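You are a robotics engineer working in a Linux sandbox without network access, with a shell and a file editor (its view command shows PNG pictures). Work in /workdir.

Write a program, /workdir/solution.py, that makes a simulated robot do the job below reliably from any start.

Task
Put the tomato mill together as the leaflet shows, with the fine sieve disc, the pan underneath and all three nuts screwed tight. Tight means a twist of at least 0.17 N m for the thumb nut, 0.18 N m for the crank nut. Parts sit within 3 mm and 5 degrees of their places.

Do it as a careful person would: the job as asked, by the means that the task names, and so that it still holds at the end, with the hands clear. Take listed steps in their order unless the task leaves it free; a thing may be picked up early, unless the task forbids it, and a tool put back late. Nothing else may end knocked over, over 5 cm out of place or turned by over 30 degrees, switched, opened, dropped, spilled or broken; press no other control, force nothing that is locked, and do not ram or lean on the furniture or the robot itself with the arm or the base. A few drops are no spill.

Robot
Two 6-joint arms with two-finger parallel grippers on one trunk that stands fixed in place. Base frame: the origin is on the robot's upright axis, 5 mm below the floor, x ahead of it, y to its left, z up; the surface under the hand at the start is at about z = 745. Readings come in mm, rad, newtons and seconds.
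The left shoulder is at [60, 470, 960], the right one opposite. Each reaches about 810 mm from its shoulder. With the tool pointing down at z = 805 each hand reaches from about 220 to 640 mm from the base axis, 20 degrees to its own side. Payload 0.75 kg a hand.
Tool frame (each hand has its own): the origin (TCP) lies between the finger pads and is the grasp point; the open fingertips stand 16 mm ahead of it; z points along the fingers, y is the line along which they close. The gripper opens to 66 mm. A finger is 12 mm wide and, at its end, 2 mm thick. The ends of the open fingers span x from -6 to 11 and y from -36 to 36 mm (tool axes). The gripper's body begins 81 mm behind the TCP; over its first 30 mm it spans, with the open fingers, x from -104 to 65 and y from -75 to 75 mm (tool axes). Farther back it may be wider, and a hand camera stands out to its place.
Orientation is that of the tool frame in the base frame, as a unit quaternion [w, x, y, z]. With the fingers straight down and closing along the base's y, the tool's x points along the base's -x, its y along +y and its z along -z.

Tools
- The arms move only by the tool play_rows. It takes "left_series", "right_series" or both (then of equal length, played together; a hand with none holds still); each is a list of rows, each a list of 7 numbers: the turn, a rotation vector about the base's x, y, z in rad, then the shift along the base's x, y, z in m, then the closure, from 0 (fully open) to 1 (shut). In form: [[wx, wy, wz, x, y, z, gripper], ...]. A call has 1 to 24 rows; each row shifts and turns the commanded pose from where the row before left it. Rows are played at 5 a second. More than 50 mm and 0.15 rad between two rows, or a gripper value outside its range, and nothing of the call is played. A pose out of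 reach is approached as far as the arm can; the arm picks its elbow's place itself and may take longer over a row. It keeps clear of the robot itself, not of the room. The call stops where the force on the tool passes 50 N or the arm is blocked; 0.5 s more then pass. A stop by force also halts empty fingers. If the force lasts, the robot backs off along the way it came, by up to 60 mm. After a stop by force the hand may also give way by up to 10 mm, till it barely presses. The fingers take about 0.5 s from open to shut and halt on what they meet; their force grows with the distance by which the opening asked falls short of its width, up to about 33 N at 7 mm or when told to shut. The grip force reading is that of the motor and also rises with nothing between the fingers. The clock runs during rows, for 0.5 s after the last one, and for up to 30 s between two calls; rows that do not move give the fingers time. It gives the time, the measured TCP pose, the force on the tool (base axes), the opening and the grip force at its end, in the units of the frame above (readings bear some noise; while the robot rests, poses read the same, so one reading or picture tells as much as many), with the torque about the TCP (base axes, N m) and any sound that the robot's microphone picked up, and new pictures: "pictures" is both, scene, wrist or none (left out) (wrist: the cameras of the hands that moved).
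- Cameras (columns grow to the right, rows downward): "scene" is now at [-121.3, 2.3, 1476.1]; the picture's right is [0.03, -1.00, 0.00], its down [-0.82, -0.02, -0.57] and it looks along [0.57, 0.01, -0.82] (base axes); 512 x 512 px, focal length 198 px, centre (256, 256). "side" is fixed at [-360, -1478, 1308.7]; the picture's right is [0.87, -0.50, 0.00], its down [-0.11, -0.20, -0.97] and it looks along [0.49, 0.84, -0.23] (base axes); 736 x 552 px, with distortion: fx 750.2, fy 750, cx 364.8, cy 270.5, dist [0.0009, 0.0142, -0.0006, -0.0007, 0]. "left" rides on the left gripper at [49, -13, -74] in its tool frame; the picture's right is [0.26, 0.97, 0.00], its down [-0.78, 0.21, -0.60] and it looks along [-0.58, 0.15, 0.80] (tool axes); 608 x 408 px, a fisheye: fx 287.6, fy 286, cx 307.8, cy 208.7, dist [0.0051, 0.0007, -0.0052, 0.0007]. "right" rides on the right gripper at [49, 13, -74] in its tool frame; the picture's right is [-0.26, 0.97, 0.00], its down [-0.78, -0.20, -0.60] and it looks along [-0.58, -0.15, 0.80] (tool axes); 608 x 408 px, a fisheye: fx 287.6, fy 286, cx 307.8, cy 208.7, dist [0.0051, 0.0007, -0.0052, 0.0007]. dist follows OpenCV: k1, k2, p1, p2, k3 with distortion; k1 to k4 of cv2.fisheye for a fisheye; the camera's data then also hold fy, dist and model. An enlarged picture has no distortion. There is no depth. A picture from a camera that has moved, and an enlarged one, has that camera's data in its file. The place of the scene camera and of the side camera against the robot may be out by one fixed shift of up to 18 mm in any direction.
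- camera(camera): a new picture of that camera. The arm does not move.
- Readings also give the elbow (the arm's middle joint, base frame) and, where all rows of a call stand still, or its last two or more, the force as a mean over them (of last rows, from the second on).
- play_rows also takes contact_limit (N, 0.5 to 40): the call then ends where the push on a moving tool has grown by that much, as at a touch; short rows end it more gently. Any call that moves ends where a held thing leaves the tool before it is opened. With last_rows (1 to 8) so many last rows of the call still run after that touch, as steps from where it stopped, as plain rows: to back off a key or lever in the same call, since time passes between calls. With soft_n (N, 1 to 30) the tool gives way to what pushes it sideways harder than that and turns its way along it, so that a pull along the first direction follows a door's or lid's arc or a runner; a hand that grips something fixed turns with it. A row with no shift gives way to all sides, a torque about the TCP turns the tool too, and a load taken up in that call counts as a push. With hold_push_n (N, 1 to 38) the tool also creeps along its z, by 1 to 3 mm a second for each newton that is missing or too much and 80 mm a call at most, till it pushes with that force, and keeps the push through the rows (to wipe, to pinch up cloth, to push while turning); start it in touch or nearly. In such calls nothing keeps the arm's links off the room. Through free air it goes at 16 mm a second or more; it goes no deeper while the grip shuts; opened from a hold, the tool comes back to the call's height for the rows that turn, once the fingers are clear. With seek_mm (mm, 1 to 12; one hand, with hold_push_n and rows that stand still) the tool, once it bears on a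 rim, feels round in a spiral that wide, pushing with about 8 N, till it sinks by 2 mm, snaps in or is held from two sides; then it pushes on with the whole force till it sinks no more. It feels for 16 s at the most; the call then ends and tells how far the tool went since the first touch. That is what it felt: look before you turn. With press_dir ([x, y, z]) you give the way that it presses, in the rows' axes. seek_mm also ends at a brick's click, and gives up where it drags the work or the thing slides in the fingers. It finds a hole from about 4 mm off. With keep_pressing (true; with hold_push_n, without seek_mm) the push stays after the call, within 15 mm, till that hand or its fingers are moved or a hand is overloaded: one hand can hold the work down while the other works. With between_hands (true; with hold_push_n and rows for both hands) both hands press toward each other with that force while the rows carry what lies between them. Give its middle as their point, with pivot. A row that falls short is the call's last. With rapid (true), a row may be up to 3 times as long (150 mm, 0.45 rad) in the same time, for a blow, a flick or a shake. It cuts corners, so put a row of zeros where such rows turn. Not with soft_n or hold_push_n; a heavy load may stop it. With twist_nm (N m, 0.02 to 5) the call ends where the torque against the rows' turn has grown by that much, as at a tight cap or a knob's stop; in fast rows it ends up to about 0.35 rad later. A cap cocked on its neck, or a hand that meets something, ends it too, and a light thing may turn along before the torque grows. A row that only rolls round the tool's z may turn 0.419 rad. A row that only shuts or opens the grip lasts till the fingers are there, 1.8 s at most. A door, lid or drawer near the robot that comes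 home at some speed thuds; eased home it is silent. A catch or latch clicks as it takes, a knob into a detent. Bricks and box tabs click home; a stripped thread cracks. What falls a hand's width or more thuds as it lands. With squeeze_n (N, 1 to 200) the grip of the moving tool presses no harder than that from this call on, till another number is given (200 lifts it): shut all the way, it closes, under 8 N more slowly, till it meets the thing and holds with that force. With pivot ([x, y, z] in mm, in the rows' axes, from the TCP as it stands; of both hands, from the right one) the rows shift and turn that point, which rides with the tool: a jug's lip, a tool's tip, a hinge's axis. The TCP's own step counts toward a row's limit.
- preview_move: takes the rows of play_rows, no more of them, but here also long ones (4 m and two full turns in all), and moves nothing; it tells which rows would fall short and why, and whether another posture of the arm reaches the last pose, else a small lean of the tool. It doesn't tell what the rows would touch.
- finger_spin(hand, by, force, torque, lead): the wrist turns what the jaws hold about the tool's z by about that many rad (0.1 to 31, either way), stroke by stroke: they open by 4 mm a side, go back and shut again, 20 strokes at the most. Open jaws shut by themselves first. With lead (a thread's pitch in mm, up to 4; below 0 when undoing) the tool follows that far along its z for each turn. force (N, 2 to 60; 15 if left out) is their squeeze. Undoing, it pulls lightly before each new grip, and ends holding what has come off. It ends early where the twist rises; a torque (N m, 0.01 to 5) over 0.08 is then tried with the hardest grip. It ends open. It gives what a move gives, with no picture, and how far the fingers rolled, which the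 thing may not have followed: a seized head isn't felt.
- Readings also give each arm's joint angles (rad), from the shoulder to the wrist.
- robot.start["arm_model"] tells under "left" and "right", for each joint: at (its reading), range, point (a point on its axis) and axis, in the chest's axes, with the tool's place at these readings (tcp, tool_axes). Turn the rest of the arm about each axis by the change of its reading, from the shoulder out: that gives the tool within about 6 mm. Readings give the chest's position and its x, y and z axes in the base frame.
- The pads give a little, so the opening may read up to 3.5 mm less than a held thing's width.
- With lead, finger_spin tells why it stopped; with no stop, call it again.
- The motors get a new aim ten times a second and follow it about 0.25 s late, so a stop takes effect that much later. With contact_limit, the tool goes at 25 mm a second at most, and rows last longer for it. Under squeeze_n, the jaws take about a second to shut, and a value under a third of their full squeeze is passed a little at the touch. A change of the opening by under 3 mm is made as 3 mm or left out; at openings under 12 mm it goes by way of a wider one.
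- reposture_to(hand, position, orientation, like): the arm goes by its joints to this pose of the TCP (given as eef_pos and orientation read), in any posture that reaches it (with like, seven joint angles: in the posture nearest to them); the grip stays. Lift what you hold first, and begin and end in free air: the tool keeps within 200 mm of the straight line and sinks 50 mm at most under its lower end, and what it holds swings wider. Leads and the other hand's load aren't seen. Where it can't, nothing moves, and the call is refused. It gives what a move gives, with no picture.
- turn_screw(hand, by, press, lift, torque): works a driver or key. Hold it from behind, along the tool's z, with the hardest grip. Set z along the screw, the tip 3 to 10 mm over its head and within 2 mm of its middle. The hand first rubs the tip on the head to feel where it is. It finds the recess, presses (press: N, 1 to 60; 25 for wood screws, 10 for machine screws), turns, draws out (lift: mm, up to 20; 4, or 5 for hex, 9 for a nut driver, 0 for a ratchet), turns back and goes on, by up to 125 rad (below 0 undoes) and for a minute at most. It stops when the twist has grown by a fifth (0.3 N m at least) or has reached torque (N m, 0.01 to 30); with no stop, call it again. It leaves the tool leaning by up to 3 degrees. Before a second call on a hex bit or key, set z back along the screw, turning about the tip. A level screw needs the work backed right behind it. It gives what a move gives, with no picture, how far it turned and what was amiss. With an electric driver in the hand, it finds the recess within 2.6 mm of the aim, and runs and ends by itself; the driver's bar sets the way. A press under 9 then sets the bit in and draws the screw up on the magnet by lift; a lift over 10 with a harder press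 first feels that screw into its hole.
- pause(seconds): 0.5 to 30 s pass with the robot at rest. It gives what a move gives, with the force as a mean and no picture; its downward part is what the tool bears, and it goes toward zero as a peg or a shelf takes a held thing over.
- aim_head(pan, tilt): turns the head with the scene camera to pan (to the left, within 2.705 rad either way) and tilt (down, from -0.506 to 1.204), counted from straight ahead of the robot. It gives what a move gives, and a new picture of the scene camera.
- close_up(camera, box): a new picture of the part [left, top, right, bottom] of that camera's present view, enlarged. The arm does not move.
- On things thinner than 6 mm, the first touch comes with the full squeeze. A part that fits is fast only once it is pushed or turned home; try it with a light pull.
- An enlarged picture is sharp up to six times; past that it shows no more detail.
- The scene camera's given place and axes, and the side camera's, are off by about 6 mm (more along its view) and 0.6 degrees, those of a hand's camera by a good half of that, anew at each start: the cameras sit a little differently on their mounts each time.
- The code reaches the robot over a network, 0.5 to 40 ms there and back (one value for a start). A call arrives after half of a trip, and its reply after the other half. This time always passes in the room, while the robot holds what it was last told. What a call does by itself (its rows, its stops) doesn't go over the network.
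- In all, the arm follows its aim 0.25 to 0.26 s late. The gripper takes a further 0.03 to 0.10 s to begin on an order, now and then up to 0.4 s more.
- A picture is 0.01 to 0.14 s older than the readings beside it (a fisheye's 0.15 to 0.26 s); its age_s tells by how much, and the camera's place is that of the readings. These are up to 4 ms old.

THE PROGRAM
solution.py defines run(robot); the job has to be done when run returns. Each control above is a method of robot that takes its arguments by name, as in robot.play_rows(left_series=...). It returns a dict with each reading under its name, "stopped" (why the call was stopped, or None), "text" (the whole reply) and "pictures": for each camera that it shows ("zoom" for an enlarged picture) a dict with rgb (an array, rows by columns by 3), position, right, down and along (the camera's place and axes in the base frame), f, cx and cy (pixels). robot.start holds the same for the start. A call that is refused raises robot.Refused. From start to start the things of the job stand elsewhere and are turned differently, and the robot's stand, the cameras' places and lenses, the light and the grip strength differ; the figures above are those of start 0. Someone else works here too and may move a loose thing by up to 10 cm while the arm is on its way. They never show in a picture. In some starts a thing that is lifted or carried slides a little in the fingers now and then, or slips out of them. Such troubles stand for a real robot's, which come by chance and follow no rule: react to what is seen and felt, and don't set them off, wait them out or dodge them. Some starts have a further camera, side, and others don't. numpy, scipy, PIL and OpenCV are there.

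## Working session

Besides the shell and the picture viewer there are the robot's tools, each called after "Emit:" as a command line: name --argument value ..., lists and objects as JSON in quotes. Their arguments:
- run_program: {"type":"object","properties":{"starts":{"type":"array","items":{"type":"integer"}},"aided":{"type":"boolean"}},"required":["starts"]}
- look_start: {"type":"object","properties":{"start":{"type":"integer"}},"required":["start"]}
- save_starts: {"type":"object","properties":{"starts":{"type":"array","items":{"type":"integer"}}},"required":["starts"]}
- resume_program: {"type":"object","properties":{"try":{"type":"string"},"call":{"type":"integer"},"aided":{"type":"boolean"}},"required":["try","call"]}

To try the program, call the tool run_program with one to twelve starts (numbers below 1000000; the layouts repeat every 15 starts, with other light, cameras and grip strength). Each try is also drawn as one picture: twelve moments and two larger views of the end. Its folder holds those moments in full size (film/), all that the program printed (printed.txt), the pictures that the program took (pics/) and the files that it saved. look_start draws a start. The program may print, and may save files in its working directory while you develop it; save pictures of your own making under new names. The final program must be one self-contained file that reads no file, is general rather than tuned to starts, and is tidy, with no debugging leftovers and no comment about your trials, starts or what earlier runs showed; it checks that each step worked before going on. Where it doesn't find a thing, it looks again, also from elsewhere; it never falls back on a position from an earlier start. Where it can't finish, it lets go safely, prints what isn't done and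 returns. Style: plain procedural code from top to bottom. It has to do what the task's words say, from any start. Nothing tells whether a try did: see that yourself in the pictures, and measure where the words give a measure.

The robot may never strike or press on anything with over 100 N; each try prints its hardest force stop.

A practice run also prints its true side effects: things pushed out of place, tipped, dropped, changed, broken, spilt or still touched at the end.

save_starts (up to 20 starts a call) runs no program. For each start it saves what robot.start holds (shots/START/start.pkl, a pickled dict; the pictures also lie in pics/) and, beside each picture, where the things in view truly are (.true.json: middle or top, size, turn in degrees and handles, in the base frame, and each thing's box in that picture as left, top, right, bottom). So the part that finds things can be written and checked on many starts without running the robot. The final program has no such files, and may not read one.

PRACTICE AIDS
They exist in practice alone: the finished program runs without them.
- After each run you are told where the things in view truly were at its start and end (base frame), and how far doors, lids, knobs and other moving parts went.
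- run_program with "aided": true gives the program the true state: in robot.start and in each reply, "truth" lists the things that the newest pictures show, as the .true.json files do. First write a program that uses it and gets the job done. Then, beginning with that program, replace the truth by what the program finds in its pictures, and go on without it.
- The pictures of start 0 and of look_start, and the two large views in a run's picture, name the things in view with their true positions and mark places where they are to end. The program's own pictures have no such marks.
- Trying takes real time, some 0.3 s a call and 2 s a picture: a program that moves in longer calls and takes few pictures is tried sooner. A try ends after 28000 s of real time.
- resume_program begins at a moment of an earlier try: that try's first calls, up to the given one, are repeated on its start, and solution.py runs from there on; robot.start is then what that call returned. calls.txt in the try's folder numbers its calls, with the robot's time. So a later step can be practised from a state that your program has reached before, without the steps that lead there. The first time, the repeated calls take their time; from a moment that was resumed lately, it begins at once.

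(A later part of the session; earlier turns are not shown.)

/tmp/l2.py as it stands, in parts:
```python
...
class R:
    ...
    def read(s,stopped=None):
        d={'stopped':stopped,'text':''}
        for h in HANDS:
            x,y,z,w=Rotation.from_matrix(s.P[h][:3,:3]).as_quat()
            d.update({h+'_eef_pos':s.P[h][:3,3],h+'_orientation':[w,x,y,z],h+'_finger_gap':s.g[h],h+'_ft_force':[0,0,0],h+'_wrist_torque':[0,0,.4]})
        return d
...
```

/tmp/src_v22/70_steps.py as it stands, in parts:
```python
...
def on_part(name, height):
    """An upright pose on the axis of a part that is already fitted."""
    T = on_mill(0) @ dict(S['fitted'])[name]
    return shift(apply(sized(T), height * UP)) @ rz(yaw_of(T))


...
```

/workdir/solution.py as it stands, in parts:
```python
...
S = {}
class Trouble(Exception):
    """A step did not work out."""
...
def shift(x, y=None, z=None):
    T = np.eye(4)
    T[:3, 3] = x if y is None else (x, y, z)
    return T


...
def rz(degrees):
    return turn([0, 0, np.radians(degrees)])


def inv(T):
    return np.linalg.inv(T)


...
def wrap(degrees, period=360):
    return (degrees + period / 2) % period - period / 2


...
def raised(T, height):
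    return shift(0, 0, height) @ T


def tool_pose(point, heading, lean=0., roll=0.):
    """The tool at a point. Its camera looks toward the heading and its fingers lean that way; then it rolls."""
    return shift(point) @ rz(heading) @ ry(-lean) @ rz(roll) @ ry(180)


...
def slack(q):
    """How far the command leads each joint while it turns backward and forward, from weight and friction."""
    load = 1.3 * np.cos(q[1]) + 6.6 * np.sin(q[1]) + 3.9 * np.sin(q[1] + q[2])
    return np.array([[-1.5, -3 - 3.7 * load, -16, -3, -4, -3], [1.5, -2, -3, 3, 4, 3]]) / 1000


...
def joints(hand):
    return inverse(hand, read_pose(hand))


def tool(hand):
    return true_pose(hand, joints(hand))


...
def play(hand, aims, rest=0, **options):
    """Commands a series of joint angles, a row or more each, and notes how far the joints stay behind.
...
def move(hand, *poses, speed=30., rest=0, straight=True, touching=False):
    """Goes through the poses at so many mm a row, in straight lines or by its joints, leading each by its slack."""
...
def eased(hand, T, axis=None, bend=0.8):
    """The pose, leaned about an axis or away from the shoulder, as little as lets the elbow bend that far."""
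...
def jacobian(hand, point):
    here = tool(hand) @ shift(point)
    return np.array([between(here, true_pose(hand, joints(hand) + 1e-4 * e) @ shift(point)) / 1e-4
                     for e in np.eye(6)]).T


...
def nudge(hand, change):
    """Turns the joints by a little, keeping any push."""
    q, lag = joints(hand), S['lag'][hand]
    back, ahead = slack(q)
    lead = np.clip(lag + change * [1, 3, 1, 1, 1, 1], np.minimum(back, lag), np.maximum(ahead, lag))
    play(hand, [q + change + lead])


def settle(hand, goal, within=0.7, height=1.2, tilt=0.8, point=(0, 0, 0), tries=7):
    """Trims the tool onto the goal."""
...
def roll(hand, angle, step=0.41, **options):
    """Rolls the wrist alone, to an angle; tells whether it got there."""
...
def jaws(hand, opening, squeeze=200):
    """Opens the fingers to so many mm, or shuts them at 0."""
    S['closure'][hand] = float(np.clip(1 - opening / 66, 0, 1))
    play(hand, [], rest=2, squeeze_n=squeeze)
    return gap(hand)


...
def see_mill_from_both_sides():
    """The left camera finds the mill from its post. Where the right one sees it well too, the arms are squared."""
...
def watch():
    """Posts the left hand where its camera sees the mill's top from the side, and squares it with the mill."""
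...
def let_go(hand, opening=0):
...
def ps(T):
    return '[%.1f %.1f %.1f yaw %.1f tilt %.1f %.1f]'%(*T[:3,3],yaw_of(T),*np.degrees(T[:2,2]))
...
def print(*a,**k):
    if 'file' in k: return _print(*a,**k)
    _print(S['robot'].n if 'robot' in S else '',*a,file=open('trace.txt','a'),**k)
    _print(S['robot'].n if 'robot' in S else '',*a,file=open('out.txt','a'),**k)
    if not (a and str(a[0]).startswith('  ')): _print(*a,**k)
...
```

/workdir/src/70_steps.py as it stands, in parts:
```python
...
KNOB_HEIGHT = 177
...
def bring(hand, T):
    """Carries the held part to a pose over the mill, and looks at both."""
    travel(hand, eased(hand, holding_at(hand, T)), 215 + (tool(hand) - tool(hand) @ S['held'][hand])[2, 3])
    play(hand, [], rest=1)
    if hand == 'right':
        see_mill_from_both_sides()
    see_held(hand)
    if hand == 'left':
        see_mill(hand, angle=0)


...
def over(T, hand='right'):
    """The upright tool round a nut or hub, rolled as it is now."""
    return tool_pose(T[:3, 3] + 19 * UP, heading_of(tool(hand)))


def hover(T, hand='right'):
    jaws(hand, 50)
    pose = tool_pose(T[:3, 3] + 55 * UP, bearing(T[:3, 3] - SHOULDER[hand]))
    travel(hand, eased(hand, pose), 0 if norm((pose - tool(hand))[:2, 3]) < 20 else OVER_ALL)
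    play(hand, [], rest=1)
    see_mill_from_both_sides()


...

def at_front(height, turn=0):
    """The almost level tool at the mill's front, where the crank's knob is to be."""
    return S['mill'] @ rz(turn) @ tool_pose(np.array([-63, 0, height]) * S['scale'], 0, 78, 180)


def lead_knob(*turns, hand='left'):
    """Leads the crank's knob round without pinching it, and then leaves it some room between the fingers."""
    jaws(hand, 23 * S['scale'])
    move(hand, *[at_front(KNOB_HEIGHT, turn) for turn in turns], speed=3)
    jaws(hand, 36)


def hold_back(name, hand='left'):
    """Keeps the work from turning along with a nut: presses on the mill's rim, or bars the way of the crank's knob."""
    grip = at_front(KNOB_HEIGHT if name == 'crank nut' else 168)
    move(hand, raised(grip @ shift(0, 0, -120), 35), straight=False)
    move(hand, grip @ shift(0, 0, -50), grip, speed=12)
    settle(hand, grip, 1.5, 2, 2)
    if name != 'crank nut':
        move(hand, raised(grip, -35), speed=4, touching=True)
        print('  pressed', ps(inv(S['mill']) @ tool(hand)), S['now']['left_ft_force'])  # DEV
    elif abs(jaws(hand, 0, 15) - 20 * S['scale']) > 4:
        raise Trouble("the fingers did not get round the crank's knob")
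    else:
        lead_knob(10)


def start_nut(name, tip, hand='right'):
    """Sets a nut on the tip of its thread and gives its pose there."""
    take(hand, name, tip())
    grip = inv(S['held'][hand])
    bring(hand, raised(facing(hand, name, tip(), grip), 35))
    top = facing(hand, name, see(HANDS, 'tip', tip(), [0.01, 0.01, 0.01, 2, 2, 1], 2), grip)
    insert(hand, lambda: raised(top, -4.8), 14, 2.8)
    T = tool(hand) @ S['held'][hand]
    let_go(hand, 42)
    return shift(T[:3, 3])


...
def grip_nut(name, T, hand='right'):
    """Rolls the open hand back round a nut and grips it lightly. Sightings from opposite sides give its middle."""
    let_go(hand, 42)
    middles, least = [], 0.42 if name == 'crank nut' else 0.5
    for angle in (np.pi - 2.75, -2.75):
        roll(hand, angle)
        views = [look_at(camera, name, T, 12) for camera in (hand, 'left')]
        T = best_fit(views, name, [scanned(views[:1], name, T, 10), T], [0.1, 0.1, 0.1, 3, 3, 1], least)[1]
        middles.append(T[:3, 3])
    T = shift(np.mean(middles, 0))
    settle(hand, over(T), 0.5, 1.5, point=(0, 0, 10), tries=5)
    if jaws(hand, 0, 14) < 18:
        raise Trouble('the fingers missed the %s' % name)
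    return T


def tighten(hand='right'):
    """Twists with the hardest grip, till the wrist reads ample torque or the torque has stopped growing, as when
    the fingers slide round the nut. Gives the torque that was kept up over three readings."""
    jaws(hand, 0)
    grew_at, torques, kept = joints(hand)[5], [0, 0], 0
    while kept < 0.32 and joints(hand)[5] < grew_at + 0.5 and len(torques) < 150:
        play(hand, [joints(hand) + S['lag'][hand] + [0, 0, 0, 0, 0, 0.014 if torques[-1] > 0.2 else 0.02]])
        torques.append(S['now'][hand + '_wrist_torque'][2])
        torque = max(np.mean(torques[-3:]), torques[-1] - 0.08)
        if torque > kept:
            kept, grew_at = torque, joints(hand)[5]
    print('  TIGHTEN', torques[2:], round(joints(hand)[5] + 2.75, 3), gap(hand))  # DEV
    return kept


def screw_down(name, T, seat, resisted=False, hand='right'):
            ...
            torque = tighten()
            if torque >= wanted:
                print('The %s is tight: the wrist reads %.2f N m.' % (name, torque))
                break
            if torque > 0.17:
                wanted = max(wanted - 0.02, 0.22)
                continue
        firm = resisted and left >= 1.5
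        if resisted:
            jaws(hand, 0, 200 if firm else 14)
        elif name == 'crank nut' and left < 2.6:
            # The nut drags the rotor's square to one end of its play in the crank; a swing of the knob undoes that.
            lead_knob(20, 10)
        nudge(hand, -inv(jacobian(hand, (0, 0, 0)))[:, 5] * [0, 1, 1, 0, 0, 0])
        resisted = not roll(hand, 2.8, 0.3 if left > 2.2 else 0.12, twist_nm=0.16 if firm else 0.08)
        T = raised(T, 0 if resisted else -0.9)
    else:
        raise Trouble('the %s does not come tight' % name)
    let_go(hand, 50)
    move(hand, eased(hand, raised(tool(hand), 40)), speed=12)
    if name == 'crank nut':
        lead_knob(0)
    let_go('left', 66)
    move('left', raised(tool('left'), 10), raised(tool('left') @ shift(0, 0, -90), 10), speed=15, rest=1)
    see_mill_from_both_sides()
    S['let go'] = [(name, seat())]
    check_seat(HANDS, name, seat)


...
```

```bash
cd /workdir; cat > /tmp/ed6.py <<'E'
s=open('src/70_steps.py').read()
a=s.index('def at_front('); b=s.index('def start_nut(')
s=s[:a]+'''def at_front(height, turn=0):
    """The almost level tool at the mill's front, where the crank's knob is to be."""
    return S['mill'] @ rz(turn) @ tool_pose(np.array([-63, 0, height]) * S['scale'], 0, 78, 180)


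def hold_back(name, hand='left'):
    """Keeps the work from turning along with a nut: presses on the mill's rim, or bars the way of the crank's knob.
    The knob is left loose between the fingers, since a nut on a pinched crank feels tight too early."""
    grip = at_front(KNOB_HEIGHT if name == 'crank nut' else 168)
    move(hand, raised(grip @ shift(0, 0, -120), 35), straight=False)
    move(hand, grip @ shift(0, 0, -50), grip, speed=12)
    settle(hand, grip, 1.5, 2, 2)
    if name != 'crank nut':
        move(hand, raised(grip, -35), speed=4, touching=True)
        print('  pressed', ps(inv(S['mill']) @ tool(hand)), S['now']['left_ft_force'])  # DEV
    elif abs(jaws(hand, 0, 15) - 20 * S['scale']) > 4:
        raise Trouble("the fingers did not get round the crank's knob")
    else:
        jaws(hand, 29)


def stand_back(name, hand='left'):
    """Takes the hand off the work. A knob between its fingers is first led to the very front."""
    if name == 'crank nut':
        jaws(hand, 23 * S['scale'])
        settle(hand, at_front(KNOB_HEIGHT, 2), 1, 2, 2)
    let_go(hand, 66)
    move(hand, raised(tool(hand), 10), raised(tool(hand) @ shift(0, 0, -90), 10), speed=15, rest=1)


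'''+s[b:]
a=s.index("        if resisted:\n            jaws(hand, 0, 200"); b=s.index("        resisted = not roll(")
s=s[:a]+'''        if resisted:
            jaws(hand, 0, 200 if firm else 14)
        bear_on(name)
'''+s[b:]
a=s.index("    if name == 'crank nut':\n        lead_knob(0)"); b=s.index("    see_mill_from_both_sides()\n    S['let go'] = [(name")
s=s[:a]+"    stand_back(name)\n"+s[b:]
s=s.replace('''def tighten(hand''','''def bear_on(name, hand='right'):
    """Readies the hand to follow a nut down for one stroke. The crank nut is pressed with a few newtons, which
    brakes the rotor on the disc: else the rotor turns along till its square sits askew in the crank."""
    if name == 'crank nut':
        q, lead = joints(hand), S['lag'][hand].copy()
        lead[1:3] = slack(q)[1, 1:3] + [0.008, 0.012]
        play(hand, [q + lead])
    else:
        nudge(hand, -inv(jacobian(hand, (0, 0, 0)))[:, 5] * [0, 1, 1, 0, 0, 0])


def tighten(hand''')
s=s.replace("if jaws(hand, 0, 14) < 18:","if jaws(hand, 0, 22 if name == 'crank nut' else 14) < 18:")
open('src/70_steps.py','w').write(s)
E
python3 /tmp/ed6.py; sed -n '/^def grip_nut/,$p' src/70_steps.py; cat > dev/audit.py <<'E'
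_run=run
def yaws(tag):
    d={}
    for cam in ('scene','left'):
        for t in S['robot'].camera(camera=cam).get('truth',[]):
            n=t['name']
            if n=='thumb nut': n+=' A' if t['centre'][0]<290 else ' B'
            d[n]=(t.get('yaw'),t.get('tilt'))
        if all(n in d for n in ('crank','paddle rotor','crank nut','mill frame')): break
    g=lambda n:(d.get(n,(np.nan,))[0])
    print('  YAW',tag,'crank-mill',wrap(g('crank')-g('mill frame')),'crank-rotor',wrap(g('crank')-g('paddle rotor'),90),'nut-rotor',wrap(g('crank nut')-g('paddle rotor')),'A',wrap(g('thumb nut A')-g('mill frame')),'B',wrap(g('thumb nut B')-g('mill frame')),'z',round(tool('right')[2,3]-S['mill'][2,3],1))
def overdo(name):
    tq=[];start=joints('right')[5];heard=''
    while joints('right')[5]<start+0.45 and len(tq)<30:
        play('right',[joints('right')+S['lag']['right']+[0,0,0,0,0,0.02]])
        tq.append(S['now']['right_wrist_torque'][2]); heard+=''.join(l for l in S['now']['text'].split('\n') if 'heard' in l)
    print('  OVER',name,tq,heard)
_grip_nut=grip_nut
def grip_nut(name,T):
    if name=='crank nut': yaws('stroke')
    T=_grip_nut(name,T)
    if name=='crank nut': print('  GRIPZ',round(tool('right')[2,3]-S['mill'][2,3],1))
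    return T
_retighten=retighten
def retighten(*a):
    yaws('first'); _retighten(*a)
def main(robot):
    _run(robot)
    if S['done']<11: return
    yaws('end')
    name,seat='crank nut',lambda:on_part('crank',6,5.5)
    try:
        S['fitted'].pop(name,None)
        watch(); hover(raised(seat(),11))
        move('right',over(seat()),speed=8)
        hold_back(name)
        _grip_nut(name,seat()); jaws('right',0)
        overdo(name)
        yaws('overdone '+name)
        let_go('right',50); move('right',eased('right',raised(tool('right'),50)),speed=12)
        stand_back(name)
    except Trouble as t: print('audit trouble',t)
E
sh dev/build.sh dev/audit.py && python3 -m pyflakes solution.py 2>/dev/null | head; grep -c lead_knob solution.py; rm -rf /tmp/src_v59; cp -r src /tmp/src_v59
```

```text
def grip_nut(name, T, hand='right'):
    """Rolls the open hand back round a nut and grips it lightly. Sightings from opposite sides give its middle."""
    let_go(hand, 42)
    middles, least = [], 0.42 if name == 'crank nut' else 0.5
    for angle in (np.pi - 2.75, -2.75):
        roll(hand, angle)
        views = [look_at(camera, name, T, 12) for camera in (hand, 'left')]
        T = best_fit(views, name, [scanned(views[:1], name, T, 10), T], [0.1, 0.1, 0.1, 3, 3, 1], least)[1]
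        middles.append(T[:3, 3])
    T = shift(np.mean(middles, 0))
    settle(hand, over(T), 0.5, 1.5, point=(0, 0, 10), tries=5)
    if jaws(hand, 0, 22 if name == 'crank nut' else 14) < 18:
        raise Trouble('the fingers missed the %s' % name)
    return T


def bear_on(name, hand='right'):
    """Readies the hand to follow a nut down for one stroke. The crank nut is pressed with a few newtons, which
    brakes the rotor on the disc: else the rotor turns along till its square sits askew in the crank."""
    if name == 'crank nut':
        q, lead = joints(hand), S['lag'][hand].copy()
        lead[1:3] = slack(q)[1, 1:3] + [0.008, 0.012]
        play(hand, [q + lead])
    else:
        nudge(hand, -inv(jacobian(hand, (0, 0, 0)))[:, 5] * [0, 1, 1, 0, 0, 0])


def tighten(hand='right'):
    """Twists with the hardest grip, till the wrist reads ample torque or the torque has stopped growing, as when
    the fingers slide round the nut. Gives the torque that was kept up over three readings."""
    jaws(hand, 0)
    grew_at, torques, kept = joints(hand)[5], [0, 0], 0
    while kept < 0.32 and joints(hand)[5] < grew_at + 0.5 and len(torques) < 150:
        play(hand, [joints(hand) + S['lag'][hand] + [0, 0, 0, 0, 0, 0.014 if torques[-1] > 0.2 else 0.02]])
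        torques.append(S['now'][hand + '_wrist_torque'][2])
        torque = max(np.mean(torques[-3:]), torques[-1] - 0.08)
        if torque > kept:
            kept, grew_at = torque, joints(hand)[5]
    print('  TIGHTEN', torques[2:], round(joints(hand)[5] + 2.75, 3), gap(hand))  # DEV
    return kept


def screw_down(name, T, seat, resisted=False, hand='right'):
    """Screws a nut down its thread stroke by stroke, from its pose T, and tightens it."""
    move(hand, over(T), speed=8)
    save_state('set%d' % S['done'])  # DEV
    hold_back(name)
    left, wanted = np.inf, 0.3
    for _ in range(20):
        T = grip_nut(name, T)
        before, left = left, (T - seat())[2, 3]
        resisted = resisted or left > before - 0.3
        print('  left', round(left, 1), gap(hand), gap('left'))  # DEV
        if resisted and left < 1.5:
            torque = tighten()
            if torque >= wanted:
                print('The %s is tight: the wrist reads %.2f N m.' % (name, torque))
                break
            if torque > 0.17:
                wanted = max(wanted - 0.02, 0.22)
                continue
        firm = resisted and left >= 1.5
        if resisted:
            jaws(hand, 0, 200 if firm else 14)
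        bear_on(name)
        resisted = not roll(hand, 2.8, 0.3 if left > 2.2 else 0.12, twist_nm=0.16 if firm else 0.08)
        T = raised(T, 0 if resisted else -0.9)
    else:
        raise Trouble('the %s does not come tight' % name)
    let_go(hand, 50)
    move(hand, eased(hand, raised(tool(hand), 40)), speed=12)
    stand_back(name)
    see_mill_from_both_sides()
    S['let go'] = [(name, seat())]
    check_seat(HANDS, name, seat)


def fit_nut(name, tip, seat):
    watch()
    T = nut_on(name, tip) if S['attempt'] and 'right' not in S['held'] else None
    screw_down(name, start_nut(name, tip) if T is None else T, seat)


def retighten(name, seat):
    """Tightens a nut once more: it goes slack as the part under it settles after the hands have let go."""
    S['fitted'].pop(name, None)
    watch()
    hover(raised(seat(), 10))
    screw_down(name, seat(), seat, resisted=True)

0
```

Emit:
run_program --starts '[33,47,49,53,54,55,56,59,62,63,64,65]' --aided true

```text
start 33: the program ran to its end; ended at 1718 s after 1451 calls; force stops 0; side effects: none; picture: runs/059_start33/film.png
truly, at the start (base frame, mm): mill frame middle [519.0, 34.0, 818.0], turned -90.0 degrees; catch pan middle [561.0, 381.0, 766.0], turned -90.0 degrees; fine sieve disc middle [475.0, 242.0, 753.0], turned -90.0 degrees; paddle rotor middle [567.0, -179.0, 799.0], turned -89.0 degrees; coil spring middle [593.0, -313.0, 761.0], turned -89.0 degrees; cross bar middle [467.0, -233.0, 758.0], turned -89.0 degrees; crank middle [544.0, -276.0, 763.0], turned -89.0 degrees; thumb nut middle [404.0, -162.0, 751.0], turned -89.0 degrees; thumb nut middle [405.0, -229.0, 751.0], turned -89.0 degrees; crank nut middle [406.0, -301.0, 752.0], turned -89.0 degrees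; crank board middle [501.0, -233.0, 748.0], turned -89.0 degrees; checked towel middle [509.0, -568.0, 757.0], its own corners [[481.0, -560.0, 736.0], [603.0, -513.0, 736.0], [613.0, -602.0, 736.0], [366.0, -668.0, 736.0]], 23% lying open
truly, at the end (base frame, mm): mill frame middle [283.0, -58.0, 818.0], turned 178.0 degrees; catch pan middle [285.0, -20.0, 765.0], turned 178.0 degrees; fine sieve disc middle [283.0, -58.0, 819.0], turned -132.0 degrees; paddle rotor middle [283.0, -57.0, 866.0], turned 175.0 degrees; coil spring middle [283.0, -57.0, 865.0], turned -178.0 degrees; cross bar middle [283.0, -57.0, 886.0], turned 178.0 degrees; crank middle [283.0, -28.0, 914.0], turned -180.0 degrees; thumb nut middle [195.0, -55.0, 897.0], turned 22.0 degrees; thumb nut middle [371.0, -61.0, 897.0], turned 2.0 degrees; crank nut middle [283.0, -57.0, 914.0], turned 14.0 degrees; crank board middle [502.0, -233.0, 748.0], turned -89.0 degrees; pan board middle [546.0, 311.0, 739.0], turned -90.0 degrees; coarse sieve disc middle [618.0, 241.0, 755.0], turned -90.0 degrees
Trying again, as the pan is not where it was expected.
Trying again, as the pan's nose did not come up.
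Trying again, as the pan does not sit in its place.
The thumb nut is tight: the wrist reads 0.33 N m.
The thumb nut is tight: the wrist reads 0.32 N m.
The crank nut is tight: the wrist reads 0.33 N m.
The crank nut is tight: the wrist reads 0.33 N m.
real 2864 cpu 194

start 47: the program ran to its end; ended at 1872 s after 1482 calls; force stops 0; side effects: none; picture: runs/059_start47/film.png
truly, at the start (base frame, mm): mill frame middle [585.0, 72.0, 816.0], turned -92.0 degrees; catch pan middle [546.0, 431.0, 766.0], turned -86.0 degrees; fine sieve disc middle [469.0, 276.0, 753.0], turned -86.0 degrees; paddle rotor middle [627.0, -131.0, 798.0], turned -81.0 degrees; coil spring middle [672.0, -258.0, 760.0], turned -81.0 degrees; cross bar middle [538.0, -198.0, 757.0], turned -81.0 degrees; crank middle [619.0, -228.0, 763.0], turned -81.0 degrees; thumb nut middle [466.0, -138.0, 750.0], turned -81.0 degrees; thumb nut middle [476.0, -204.0, 750.0], turned -81.0 degrees; crank nut middle [488.0, -274.0, 752.0], turned -81.0 degrees; checked towel middle [558.0, -524.0, 756.0], its own corners [[529.0, -518.0, 735.0], [648.0, -462.0, 735.0], [664.0, -551.0, 735.0], [421.0, -633.0, 735.0]], 23% lying open; pan board middle [535.0, 355.0, 739.0], turned -86.0 degrees; coarse sieve disc middle [613.0, 285.0, 755.0], turned -86.0 degrees
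truly, at the end (base frame, mm): mill frame middle [292.0, -50.0, 816.0], turned 175.0 degrees; catch pan middle [295.0, -12.0, 765.0], turned 175.0 degrees; fine sieve disc middle [292.0, -50.0, 818.0], turned -136.0 degrees; paddle rotor middle [292.0, -50.0, 864.0], turned 175.0 degrees; coil spring middle [292.0, -49.0, 862.0], turned -172.0 degrees; cross bar middle [293.0, -50.0, 884.0], turned 175.0 degrees; crank middle [293.0, -21.0, 911.0], turned 177.0 degrees; thumb nut middle [206.0, -43.0, 894.0], turned -125.0 degrees; thumb nut middle [379.0, -57.0, 894.0], turned -137.0 degrees; crank nut middle [292.0, -50.0, 911.0], turned -169.0 degrees; crank board middle [571.0, -193.0, 747.0], turned -81.0 degrees; pan board middle [535.0, 355.0, 739.0], turned -86.0 degrees; coarse sieve disc middle [613.0, 285.0, 755.0], turned -86.0 degrees
The thumb nut is tight: the wrist reads 0.32 N m.
Trying again, as the thumb nut is not where it was expected.
The thumb nut is tight: the wrist reads 0.33 N m.
The crank nut is tight: the wrist reads 0.32 N m.
The crank nut is tight: the wrist reads 0.32 N m.
real 3237 cpu 176

start 49: the program ran to its end; ended at 1933 s after 1669 calls; force stops 0; side effects: none; picture: runs/059_start49/film.png
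truly, at the start (base frame, mm): mill frame middle [618.0, 81.0, 823.0], turned -104.0 degrees; catch pan middle [629.0, 422.0, 772.0], turned -96.0 degrees; fine sieve disc middle [538.0, 290.0, 759.0], turned -96.0 degrees; paddle rotor middle [613.0, -138.0, 804.0], turned -91.0 degrees; coil spring middle [634.0, -271.0, 766.0], turned -91.0 degrees; cross bar middle [512.0, -189.0, 763.0], turned -91.0 degrees; crank middle [587.0, -233.0, 769.0], turned -91.0 degrees; thumb nut middle [452.0, -117.0, 756.0], turned -91.0 degrees; thumb nut middle [451.0, -183.0, 756.0], turned -91.0 degrees; crank nut middle [449.0, -254.0, 758.0], turned -91.0 degrees; crank board middle [545.0, -189.0, 753.0], turned -91.0 degrees
truly, at the end (base frame, mm): mill frame middle [278.0, -63.0, 823.0], turned 180.0 degrees; catch pan middle [278.0, -26.0, 771.0], turned -180.0 degrees; fine sieve disc middle [279.0, -62.0, 824.0], turned -140.0 degrees; paddle rotor middle [279.0, -62.0, 870.0], turned 88.0 degrees; coil spring middle [278.0, -62.0, 869.0], turned 165.0 degrees; cross bar middle [279.0, -62.0, 890.0], turned 180.0 degrees; crank middle [278.0, -33.0, 918.0], turned -179.0 degrees; thumb nut middle [191.0, -62.0, 900.0], turned 164.0 degrees; thumb nut middle [366.0, -63.0, 900.0], turned 143.0 degrees; crank nut middle [279.0, -62.0, 918.0], turned 78.0 degrees; crank board middle [545.0, -190.0, 753.0], turned -91.0 degrees
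Trying again, as the right arm stopped: stopped in row 15 (right hand): the held thing left the tool; the commanded pose is now the measured one.
The thumb nut is tight: the wrist reads 0.30 N m.
The thumb nut is tight: the wrist reads 0.30 N m.
The crank nut is tight: the wrist reads 0.32 N m.
The crank nut is tight: the wrist reads 0.32 N m.
real 3299 cpu 194

start 53: the program ran to its end; ended at 1809 s after 1513 calls; force stops 0; side effects: none; picture: runs/059_start53/film.png
truly, at the start (base frame, mm): mill frame middle [509.0, -12.0, 819.0], turned -96.0 degrees; catch pan middle [573.0, 339.0, 768.0], turned -92.0 degrees; fine sieve disc middle [488.0, 203.0, 754.0], turned -92.0 degrees; paddle rotor middle [602.0, -211.0, 800.0], turned -93.0 degrees; coil spring middle [618.0, -348.0, 761.0], turned -93.0 degrees; cross bar middle [496.0, -258.0, 758.0], turned -93.0 degrees; crank middle [571.0, -307.0, 764.0], turned -93.0 degrees; thumb nut middle [438.0, -182.0, 751.0], turned -93.0 degrees; thumb nut middle [434.0, -250.0, 751.0], turned -93.0 degrees; crank nut middle [429.0, -323.0, 752.0], turned -93.0 degrees; crank board middle [530.0, -260.0, 748.0], turned -93.0 degrees; pan board middle [557.0, 270.0, 740.0], turned -92.0 degrees; coarse sieve disc middle [622.0, 198.0, 756.0], turned -92.0 degrees
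truly, at the end (base frame, mm): mill frame middle [282.0, -57.0, 819.0], turned 177.0 degrees; catch pan middle [284.0, -18.0, 766.0], turned 176.0 degrees; fine sieve disc middle [282.0, -56.0, 821.0], turned -134.0 degrees; paddle rotor middle [282.0, -55.0, 868.0], turned 176.0 degrees; coil spring middle [282.0, -56.0, 866.0], turned -174.0 degrees; cross bar middle [283.0, -56.0, 888.0], turned 177.0 degrees; crank middle [282.0, -26.0, 916.0], turned 179.0 degrees; thumb nut middle [193.0, -52.0, 899.0], turned -130.0 degrees; thumb nut middle [371.0, -62.0, 899.0], turned -154.0 degrees; crank nut middle [282.0, -55.0, 917.0], turned -140.0 degrees; pan board middle [557.0, 270.0, 740.0], turned -92.0 degrees; coarse sieve disc middle [622.0, 198.0, 756.0], turned -92.0 degrees; crank board middle [540.0, -274.0, 748.0], turned -93.0 degrees
Trying again, as the pan does not sit in its place.
The thumb nut is tight: the wrist reads 0.34 N m.
The thumb nut is tight: the wrist reads 0.33 N m.
Trying again, as the thumb nut does not sit in its place.
The thumb nut is tight: the wrist reads 0.34 N m.
The crank nut is tight: the wrist reads 0.33 N m.
The crank nut is tight: the wrist reads 0.32 N m.
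real 3152 cpu 164

start 54: the program ran to its end; ended at 1693 s after 1382 calls; force stops 0; side effects: none; picture: runs/059_start54/film.png
truly, at the start (base frame, mm): mill frame middle [526.0, 62.0, 822.0], turned -93.0 degrees; catch pan middle [550.0, 414.0, 770.0], turned -88.0 degrees; fine sieve disc middle [468.0, 259.0, 757.0], turned -88.0 degrees; paddle rotor middle [609.0, -138.0, 803.0], turned -88.0 degrees; coil spring middle [636.0, -272.0, 765.0], turned -88.0 degrees; cross bar middle [509.0, -193.0, 761.0], turned -88.0 degrees; crank middle [587.0, -234.0, 767.0], turned -88.0 degrees; thumb nut middle [445.0, -123.0, 755.0], turned -88.0 degrees; thumb nut middle [447.0, -190.0, 755.0], turned -88.0 degrees; crank nut middle [449.0, -262.0, 756.0], turned -88.0 degrees; checked towel middle [535.0, -542.0, 760.0], its own corners [[506.0, -536.0, 739.0], [627.0, -483.0, 739.0], [640.0, -573.0, 739.0], [396.0, -648.0, 739.0]], 23% lying open
truly, at the end (base frame, mm): mill frame middle [285.0, -55.0, 822.0], turned 172.0 degrees; catch pan middle [291.0, -18.0, 769.0], turned 173.0 degrees; fine sieve disc middle [285.0, -54.0, 823.0], turned -130.0 degrees; paddle rotor middle [285.0, -54.0, 870.0], turned 170.0 degrees; coil spring middle [285.0, -53.0, 868.0], turned -161.0 degrees; cross bar middle [286.0, -54.0, 890.0], turned 172.0 degrees; crank middle [288.0, -25.0, 918.0], turned 174.0 degrees; thumb nut middle [198.0, -43.0, 901.0], turned -48.0 degrees; thumb nut middle [373.0, -67.0, 901.0], turned -68.0 degrees; crank nut middle [285.0, -54.0, 918.0], turned -121.0 degrees; crank board middle [543.0, -190.0, 752.0], turned -88.0 degrees; pan board middle [537.0, 337.0, 743.0], turned -88.0 degrees;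 coarse sieve disc middle [614.0, 264.0, 759.0], turned -88.0 degrees
The thumb nut is tight: the wrist reads 0.32 N m.
The thumb nut is tight: the wrist reads 0.32 N m.
The crank nut is tight: the wrist reads 0.32 N m.
The crank nut is tight: the wrist reads 0.32 N m.
real 2917 cpu 162

start 55: the program ran to its end; ended at 1791 s after 1434 calls; force stops 0; side effects: none; picture: runs/059_start55/film.png
truly, at the start (base frame, mm): mill frame middle [547.0, 6.0, 824.0], turned -88.0 degrees; catch pan middle [589.0, 349.0, 772.0], turned -92.0 degrees; fine sieve disc middle [504.0, 203.0, 759.0], turned -92.0 degrees; paddle rotor middle [639.0, -221.0, 805.0], turned -93.0 degrees; coil spring middle [657.0, -356.0, 767.0], turned -93.0 degrees; cross bar middle [537.0, -269.0, 763.0], turned -93.0 degrees; crank middle [611.0, -315.0, 769.0], turned -93.0 degrees; thumb nut middle [478.0, -194.0, 757.0], turned -93.0 degrees; thumb nut middle [475.0, -261.0, 757.0], turned -93.0 degrees; crank nut middle [471.0, -332.0, 758.0], turned -93.0 degrees; crank board middle [570.0, -270.0, 754.0], turned -93.0 degrees; checked towel middle [510.0, -602.0, 763.0], its own corners [[482.0, -594.0, 741.0], [606.0, -550.0, 741.0], [613.0, -640.0, 741.0], [364.0, -698.0, 742.0]], 23% lying open; coarse sieve disc middle [638.0, 199.0, 761.0], turned -92.0 degrees; pan board middle [572.0, 275.0, 745.0], turned -92.0 degrees
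truly, at the end (base frame, mm): mill frame middle [296.0, -50.0, 824.0], turned 168.0 degrees; catch pan middle [304.0, -13.0, 771.0], turned 168.0 degrees; fine sieve disc middle [296.0, -50.0, 825.0], turned -132.0 degrees; paddle rotor middle [296.0, -50.0, 871.0], turned 168.0 degrees; coil spring middle [296.0, -50.0, 870.0], turned 178.0 degrees; cross bar middle [296.0, -50.0, 891.0], turned 168.0 degrees; crank middle [300.0, -21.0, 919.0], turned 171.0 degrees; thumb nut middle [210.0, -32.0, 902.0], turned 172.0 degrees; thumb nut middle [382.0, -68.0, 902.0], turned 170.0 degrees; crank nut middle [296.0, -50.0, 920.0], turned -173.0 degrees; pan board middle [572.0, 275.0, 745.0], turned -92.0 degrees; coarse sieve disc middle [638.0, 199.0, 761.0], turned -92.0 degrees; crank board middle [573.0, -269.0, 754.0], turned -92.0 degrees
Trying again, as the pan is not where it was expected.
The thumb nut is tight: the wrist reads 0.32 N m.
The thumb nut is tight: the wrist reads 0.32 N m.
The crank nut is tight: the wrist reads 0.33 N m.
The crank nut is tight: the wrist reads 0.32 N m.
real 2978 cpu 191

start 56: the program ran to its end; ended at 1804 s after 1444 calls; force stops 1, the hardest at 50 N; side effects: none; picture: runs/059_start56/film.png
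truly, at the start (base frame, mm): mill frame middle [589.0, -2.0, 825.0], turned -93.0 degrees; catch pan middle [594.0, 345.0, 774.0], turned -92.0 degrees; fine sieve disc middle [508.0, 196.0, 761.0], turned -92.0 degrees; paddle rotor middle [580.0, -213.0, 806.0], turned -97.0 degrees; coil spring middle [589.0, -348.0, 768.0], turned -97.0 degrees; cross bar middle [474.0, -253.0, 765.0], turned -97.0 degrees; crank middle [545.0, -305.0, 771.0], turned -97.0 degrees; thumb nut middle [421.0, -175.0, 758.0], turned -97.0 degrees; thumb nut middle [413.0, -242.0, 758.0], turned -97.0 degrees; crank nut middle [405.0, -313.0, 760.0], turned -97.0 degrees; crank board middle [508.0, -257.0, 755.0], turned -97.0 degrees; pan board middle [577.0, 269.0, 747.0], turned -92.0 degrees; coarse sieve disc middle [641.0, 190.0, 763.0], turned -92.0 degrees
truly, at the end (base frame, mm): mill frame middle [283.0, -44.0, 825.0], turned 173.0 degrees; catch pan middle [288.0, -8.0, 773.0], turned 174.0 degrees; fine sieve disc middle [283.0, -44.0, 826.0], turned -133.0 degrees; paddle rotor middle [283.0, -43.0, 873.0], turned 169.0 degrees; coil spring middle [284.0, -43.0, 871.0], turned -180.0 degrees; cross bar middle [283.0, -44.0, 893.0], turned 173.0 degrees; crank middle [286.0, -14.0, 920.0], turned 175.0 degrees; thumb nut middle [196.0, -34.0, 903.0], turned 128.0 degrees; thumb nut middle [370.0, -55.0, 903.0], turned 115.0 degrees; crank nut middle [283.0, -43.0, 921.0], turned 44.0 degrees; pan board middle [576.0, 280.0, 747.0], turned -96.0 degrees; crank board middle [510.0, -257.0, 755.0], turned -96.0 degrees; coarse sieve disc middle [637.0, 196.0, 763.0], turned -95.0 degrees
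Trying again, as the left arm stopped: stopped in row 16 (left hand): the force on the tool passed its limit at 50 N (the readings are from after the stop); the commanded pose is now the measured one.
Trying again, as the pan does not sit in its place.
The thumb nut is tight: the wrist reads 0.32 N m.
The thumb nut is tight: the wrist reads 0.34 N m.
The crank nut is tight: the wrist reads 0.34 N m.
The crank nut is tight: the wrist reads 0.32 N m.
real 3031 cpu 183

start 59: the program ran to its end; ended at 1752 s after 1494 calls; force stops 0; side effects: none; picture: runs/059_start59/film.png
truly, at the start (base frame, mm): mill frame middle [527.0, 67.0, 817.0], turned -95.0 degrees; catch pan middle [565.0, 418.0, 767.0], turned -87.0 degrees; fine sieve disc middle [491.0, 269.0, 754.0], turned -87.0 degrees; paddle rotor middle [644.0, -141.0, 798.0], turned -88.0 degrees; coil spring middle [671.0, -272.0, 761.0], turned -88.0 degrees; cross bar middle [546.0, -196.0, 758.0], turned -88.0 degrees; crank middle [622.0, -236.0, 764.0], turned -88.0 degrees; thumb nut middle [483.0, -127.0, 751.0], turned -88.0 degrees; thumb nut middle [485.0, -193.0, 751.0], turned -88.0 degrees; crank nut middle [487.0, -263.0, 753.0], turned -88.0 degrees; crank board middle [579.0, -195.0, 749.0], turned -88.0 degrees; pan board middle [555.0, 345.0, 740.0], turned -87.0 degrees
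truly, at the end (base frame, mm): mill frame middle [290.0, -50.0, 817.0], turned 169.0 degrees; catch pan middle [297.0, -15.0, 766.0], turned 169.0 degrees; fine sieve disc middle [290.0, -51.0, 819.0], turned -122.0 degrees; paddle rotor middle [289.0, -50.0, 864.0], turned 168.0 degrees; coil spring middle [289.0, -51.0, 863.0], turned -179.0 degrees; cross bar middle [290.0, -51.0, 884.0], turned 168.0 degrees; crank middle [294.0, -22.0, 911.0], turned 170.0 degrees; thumb nut middle [375.0, -67.0, 894.0], turned -126.0 degrees; thumb nut middle [205.0, -33.0, 894.0], turned -91.0 degrees; crank nut middle [289.0, -50.0, 912.0], turned -169.0 degrees; crank board middle [579.0, -196.0, 749.0], turned -88.0 degrees; pan board middle [555.0, 345.0, 740.0], turned -87.0 degrees; coarse sieve disc middle [629.0, 276.0, 756.0], turned -87.0 degrees
Trying again, as the pan does not sit in its place.
The thumb nut is tight: the wrist reads 0.30 N m.
The thumb nut is tight: the wrist reads 0.31 N m.
The crank nut is tight: the wrist reads 0.32 N m.
The crank nut is tight: the wrist reads 0.32 N m.
real 2985 cpu 165

start 62: the program ran to its end; ended at 1846 s after 1485 calls; force stops 0; side effects: none; picture: runs/059_start62/film.png
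truly, at the start (base frame, mm): mill frame middle [585.0, 72.0, 816.0], turned -92.0 degrees; catch pan middle [546.0, 432.0, 766.0], turned -86.0 degrees; fine sieve disc middle [469.0, 276.0, 753.0], turned -86.0 degrees; paddle rotor middle [627.0, -131.0, 798.0], turned -81.0 degrees; coil spring middle [672.0, -258.0, 760.0], turned -81.0 degrees; cross bar middle [538.0, -198.0, 757.0], turned -81.0 degrees; crank middle [619.0, -228.0, 763.0], turned -81.0 degrees; thumb nut middle [466.0, -138.0, 750.0], turned -81.0 degrees; thumb nut middle [476.0, -204.0, 750.0], turned -81.0 degrees; crank nut middle [488.0, -274.0, 752.0], turned -81.0 degrees; crank board middle [571.0, -193.0, 747.0], turned -81.0 degrees; pan board middle [535.0, 356.0, 739.0], turned -86.0 degrees; coarse sieve disc middle [613.0, 285.0, 755.0], turned -86.0 degrees
truly, at the end (base frame, mm): mill frame middle [289.0, -38.0, 816.0], turned 175.0 degrees; catch pan middle [291.0, -1.0, 765.0], turned 175.0 degrees; fine sieve disc middle [288.0, -38.0, 818.0], turned -130.0 degrees; paddle rotor middle [288.0, -38.0, 864.0], turned 175.0 degrees; coil spring middle [288.0, -39.0, 862.0], turned -173.0 degrees; cross bar middle [289.0, -38.0, 884.0], turned 175.0 degrees; crank middle [290.0, -10.0, 911.0], turned 176.0 degrees; thumb nut middle [202.0, -31.0, 894.0], turned -121.0 degrees; thumb nut middle [375.0, -46.0, 894.0], turned -148.0 degrees; crank nut middle [288.0, -38.0, 911.0], turned -139.0 degrees; pan board middle [535.0, 356.0, 739.0], turned -86.0 degrees; crank board middle [570.0, -193.0, 747.0], turned -81.0 degrees; coarse sieve disc middle [613.0, 285.0, 755.0], turned -86.0 degrees
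Trying again, as the thumb nut is not where it was expected.
The thumb nut is tight: the wrist reads 0.34 N m.
The thumb nut is tight: the wrist reads 0.33 N m.
The crank nut is tight: the wrist reads 0.32 N m.
The crank nut is tight: the wrist reads 0.30 N m.
real 3027 cpu 158

start 63: the program ran to its end; ended at 1725 s after 1434 calls; force stops 0; side effects: none; picture: runs/059_start63/film.png
truly, at the start (base frame, mm): mill frame middle [519.0, 34.0, 818.0], turned -90.0 degrees; catch pan middle [561.0, 381.0, 766.0], turned -90.0 degrees; fine sieve disc middle [475.0, 242.0, 753.0], turned -90.0 degrees; paddle rotor middle [567.0, -179.0, 799.0], turned -89.0 degrees; coil spring middle [593.0, -313.0, 761.0], turned -89.0 degrees; cross bar middle [467.0, -233.0, 758.0], turned -89.0 degrees; crank middle [544.0, -276.0, 763.0], turned -89.0 degrees; thumb nut middle [404.0, -162.0, 751.0], turned -89.0 degrees; thumb nut middle [405.0, -229.0, 751.0], turned -89.0 degrees; crank nut middle [406.0, -301.0, 752.0], turned -89.0 degrees; crank board middle [501.0, -233.0, 748.0], turned -89.0 degrees; coarse sieve disc middle [618.0, 241.0, 755.0], turned -90.0 degrees; pan board middle [546.0, 311.0, 739.0], turned -90.0 degrees
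truly, at the end (base frame, mm): mill frame middle [290.0, -42.0, 818.0], turned 165.0 degrees; catch pan middle [299.0, -5.0, 765.0], turned 165.0 degrees; fine sieve disc middle [290.0, -41.0, 819.0], turned -148.0 degrees; paddle rotor middle [290.0, -40.0, 866.0], turned 163.0 degrees; coil spring middle [290.0, -40.0, 865.0], turned 169.0 degrees; cross bar middle [291.0, -41.0, 886.0], turned 166.0 degrees; crank middle [297.0, -12.0, 914.0], turned 167.0 degrees; thumb nut middle [205.0, -20.0, 897.0], turned 11.0 degrees; thumb nut middle [376.0, -64.0, 897.0], turned 14.0 degrees; crank nut middle [290.0, -40.0, 914.0], turned -42.0 degrees; pan board middle [546.0, 311.0, 739.0], turned -90.0 degrees; crank board middle [501.0, -233.0, 748.0], turned -90.0 degrees; coarse sieve disc middle [618.0, 241.0, 755.0], turned -90.0 degrees
Trying again, as the pan is not where it was expected.
Trying again, as the pan does not sit in its place.
Trying again, as the thumb nut is not where it was expected.
The thumb nut is tight: the wrist reads 0.34 N m.
The thumb nut is tight: the wrist reads 0.32 N m.
The crank nut is tight: the wrist reads 0.32 N m.
The crank nut is tight: the wrist reads 0.32 N m.
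real 3013 cpu 178

start 64: the program ran to its end; ended at 2056 s after 1726 calls; force stops 1, the hardest at 50 N; side effects: none; picture: runs/059_start64/film.png
truly, at the start (base frame, mm): mill frame middle [618.0, 81.0, 823.0], turned -104.0 degrees; catch pan middle [629.0, 422.0, 772.0], turned -96.0 degrees; fine sieve disc middle [538.0, 290.0, 759.0], turned -96.0 degrees; paddle rotor middle [613.0, -138.0, 804.0], turned -91.0 degrees; coil spring middle [634.0, -271.0, 766.0], turned -91.0 degrees; cross bar middle [512.0, -189.0, 763.0], turned -91.0 degrees; crank middle [587.0, -233.0, 769.0], turned -91.0 degrees; thumb nut middle [452.0, -117.0, 756.0], turned -91.0 degrees; thumb nut middle [451.0, -183.0, 756.0], turned -91.0 degrees; crank nut middle [449.0, -254.0, 758.0], turned -91.0 degrees; crank board middle [545.0, -189.0, 753.0], turned -91.0 degrees; pan board middle [609.0, 354.0, 745.0], turned -96.0 degrees; coarse sieve disc middle [666.0, 276.0, 760.0], turned -96.0 degrees
truly, at the end (base frame, mm): mill frame middle [292.0, -51.0, 823.0], turned 168.0 degrees; catch pan middle [299.0, -16.0, 771.0], turned 168.0 degrees; fine sieve disc middle [292.0, -51.0, 824.0], turned -135.0 degrees; paddle rotor middle [291.0, -51.0, 870.0], turned 167.0 degrees; coil spring middle [291.0, -50.0, 869.0], turned -174.0 degrees; cross bar middle [292.0, -51.0, 890.0], turned 168.0 degrees; crank middle [296.0, -22.0, 918.0], turned 170.0 degrees; thumb nut middle [206.0, -34.0, 900.0], turned -136.0 degrees; thumb nut middle [377.0, -69.0, 900.0], turned 139.0 degrees; crank nut middle [291.0, -51.0, 918.0], turned 78.0 degrees; crank board middle [545.0, -192.0, 753.0], turned -91.0 degrees; coarse sieve disc middle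 [666.0, 276.0, 760.0], turned -96.0 degrees; pan board middle [609.0, 354.0, 745.0], turned -96.0 degrees
Trying again, as the left arm stopped: stopped in row 20 (left hand): the force on the tool passed its limit at 50 N (the readings are from after the stop); the commanded pose is now the measured one.
The thumb nut is tight: the wrist reads 0.32 N m.
The thumb nut is tight: the wrist reads 0.28 N m.
The crank nut is tight: the wrist reads 0.32 N m.
The crank nut is tight: the wrist reads 0.31 N m.
real 3495 cpu 188

start 65: the program ran to its end; ended at 2187 s after 1890 calls; force stops 0; side effects: none; picture: runs/059_start65/film.png
truly, at the start (base frame, mm): mill frame middle [523.0, -68.0, 823.0], turned -98.0 degrees; catch pan middle [605.0, 281.0, 770.0], turned -99.0 degrees; fine sieve disc middle [496.0, 143.0, 756.0], turned -99.0 degrees; paddle rotor middle [564.0, -278.0, 804.0], turned -101.0 degrees; coil spring middle [563.0, -419.0, 765.0], turned -101.0 degrees; cross bar middle [452.0, -312.0, 761.0], turned -101.0 degrees; crank middle [521.0, -370.0, 767.0], turned -101.0 degrees; thumb nut middle [403.0, -227.0, 754.0], turned -101.0 degrees; thumb nut middle [390.0, -295.0, 754.0], turned -101.0 degrees; crank nut middle [376.0, -368.0, 756.0], turned -101.0 degrees; crank board middle [486.0, -318.0, 751.0], turned -101.0 degrees; checked towel middle [416.0, -657.0, 759.0], its own corners [[389.0, -645.0, 738.0], [517.0, -616.0, 738.0], [513.0, -706.0, 738.0], [259.0, -735.0, 738.0]], 23% lying open
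truly, at the end (base frame, mm): mill frame middle [288.0, -37.0, 823.0], turned 172.0 degrees; catch pan middle [295.0, 2.0, 769.0], turned 172.0 degrees; fine sieve disc middle [287.0, -37.0, 825.0], turned -136.0 degrees; paddle rotor middle [287.0, -37.0, 873.0], turned 169.0 degrees; coil spring middle [286.0, -37.0, 872.0], turned 176.0 degrees; cross bar middle [287.0, -37.0, 894.0], turned 172.0 degrees; crank middle [290.0, -7.0, 923.0], turned 173.0 degrees; thumb nut middle [378.0, -50.0, 905.0], turned -22.0 degrees; thumb nut middle [198.0, -24.0, 905.0], turned 12.0 degrees; crank nut middle [287.0, -37.0, 923.0], turned -54.0 degrees; pan board middle [579.0, 207.0, 742.0], turned -99.0 degrees; coarse sieve disc middle [641.0, 121.0, 757.0], turned -99.0 degrees; crank board middle [486.0, -317.0, 751.0], turned -101.0 degrees
Trying again, as the left arm stopped: stopped in row 9 (left hand): the held thing left the tool; the commanded pose is now the measured one.
Trying again, as the left arm stopped: stopped in row 22 (left hand): the held thing left the tool; the commanded pose is now the measured one.
The thumb nut is tight: the wrist reads 0.35 N m.
Trying again, as the thumb nut is not where it was expected.
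Trying again, as the thumb nut is not where it was expected.
The thumb nut is tight: the wrist reads 0.34 N m.
The crank nut is tight: the wrist reads 0.32 N m.
The crank nut is tight: the wrist reads 0.34 N m.
real 3992 cpu 187
```

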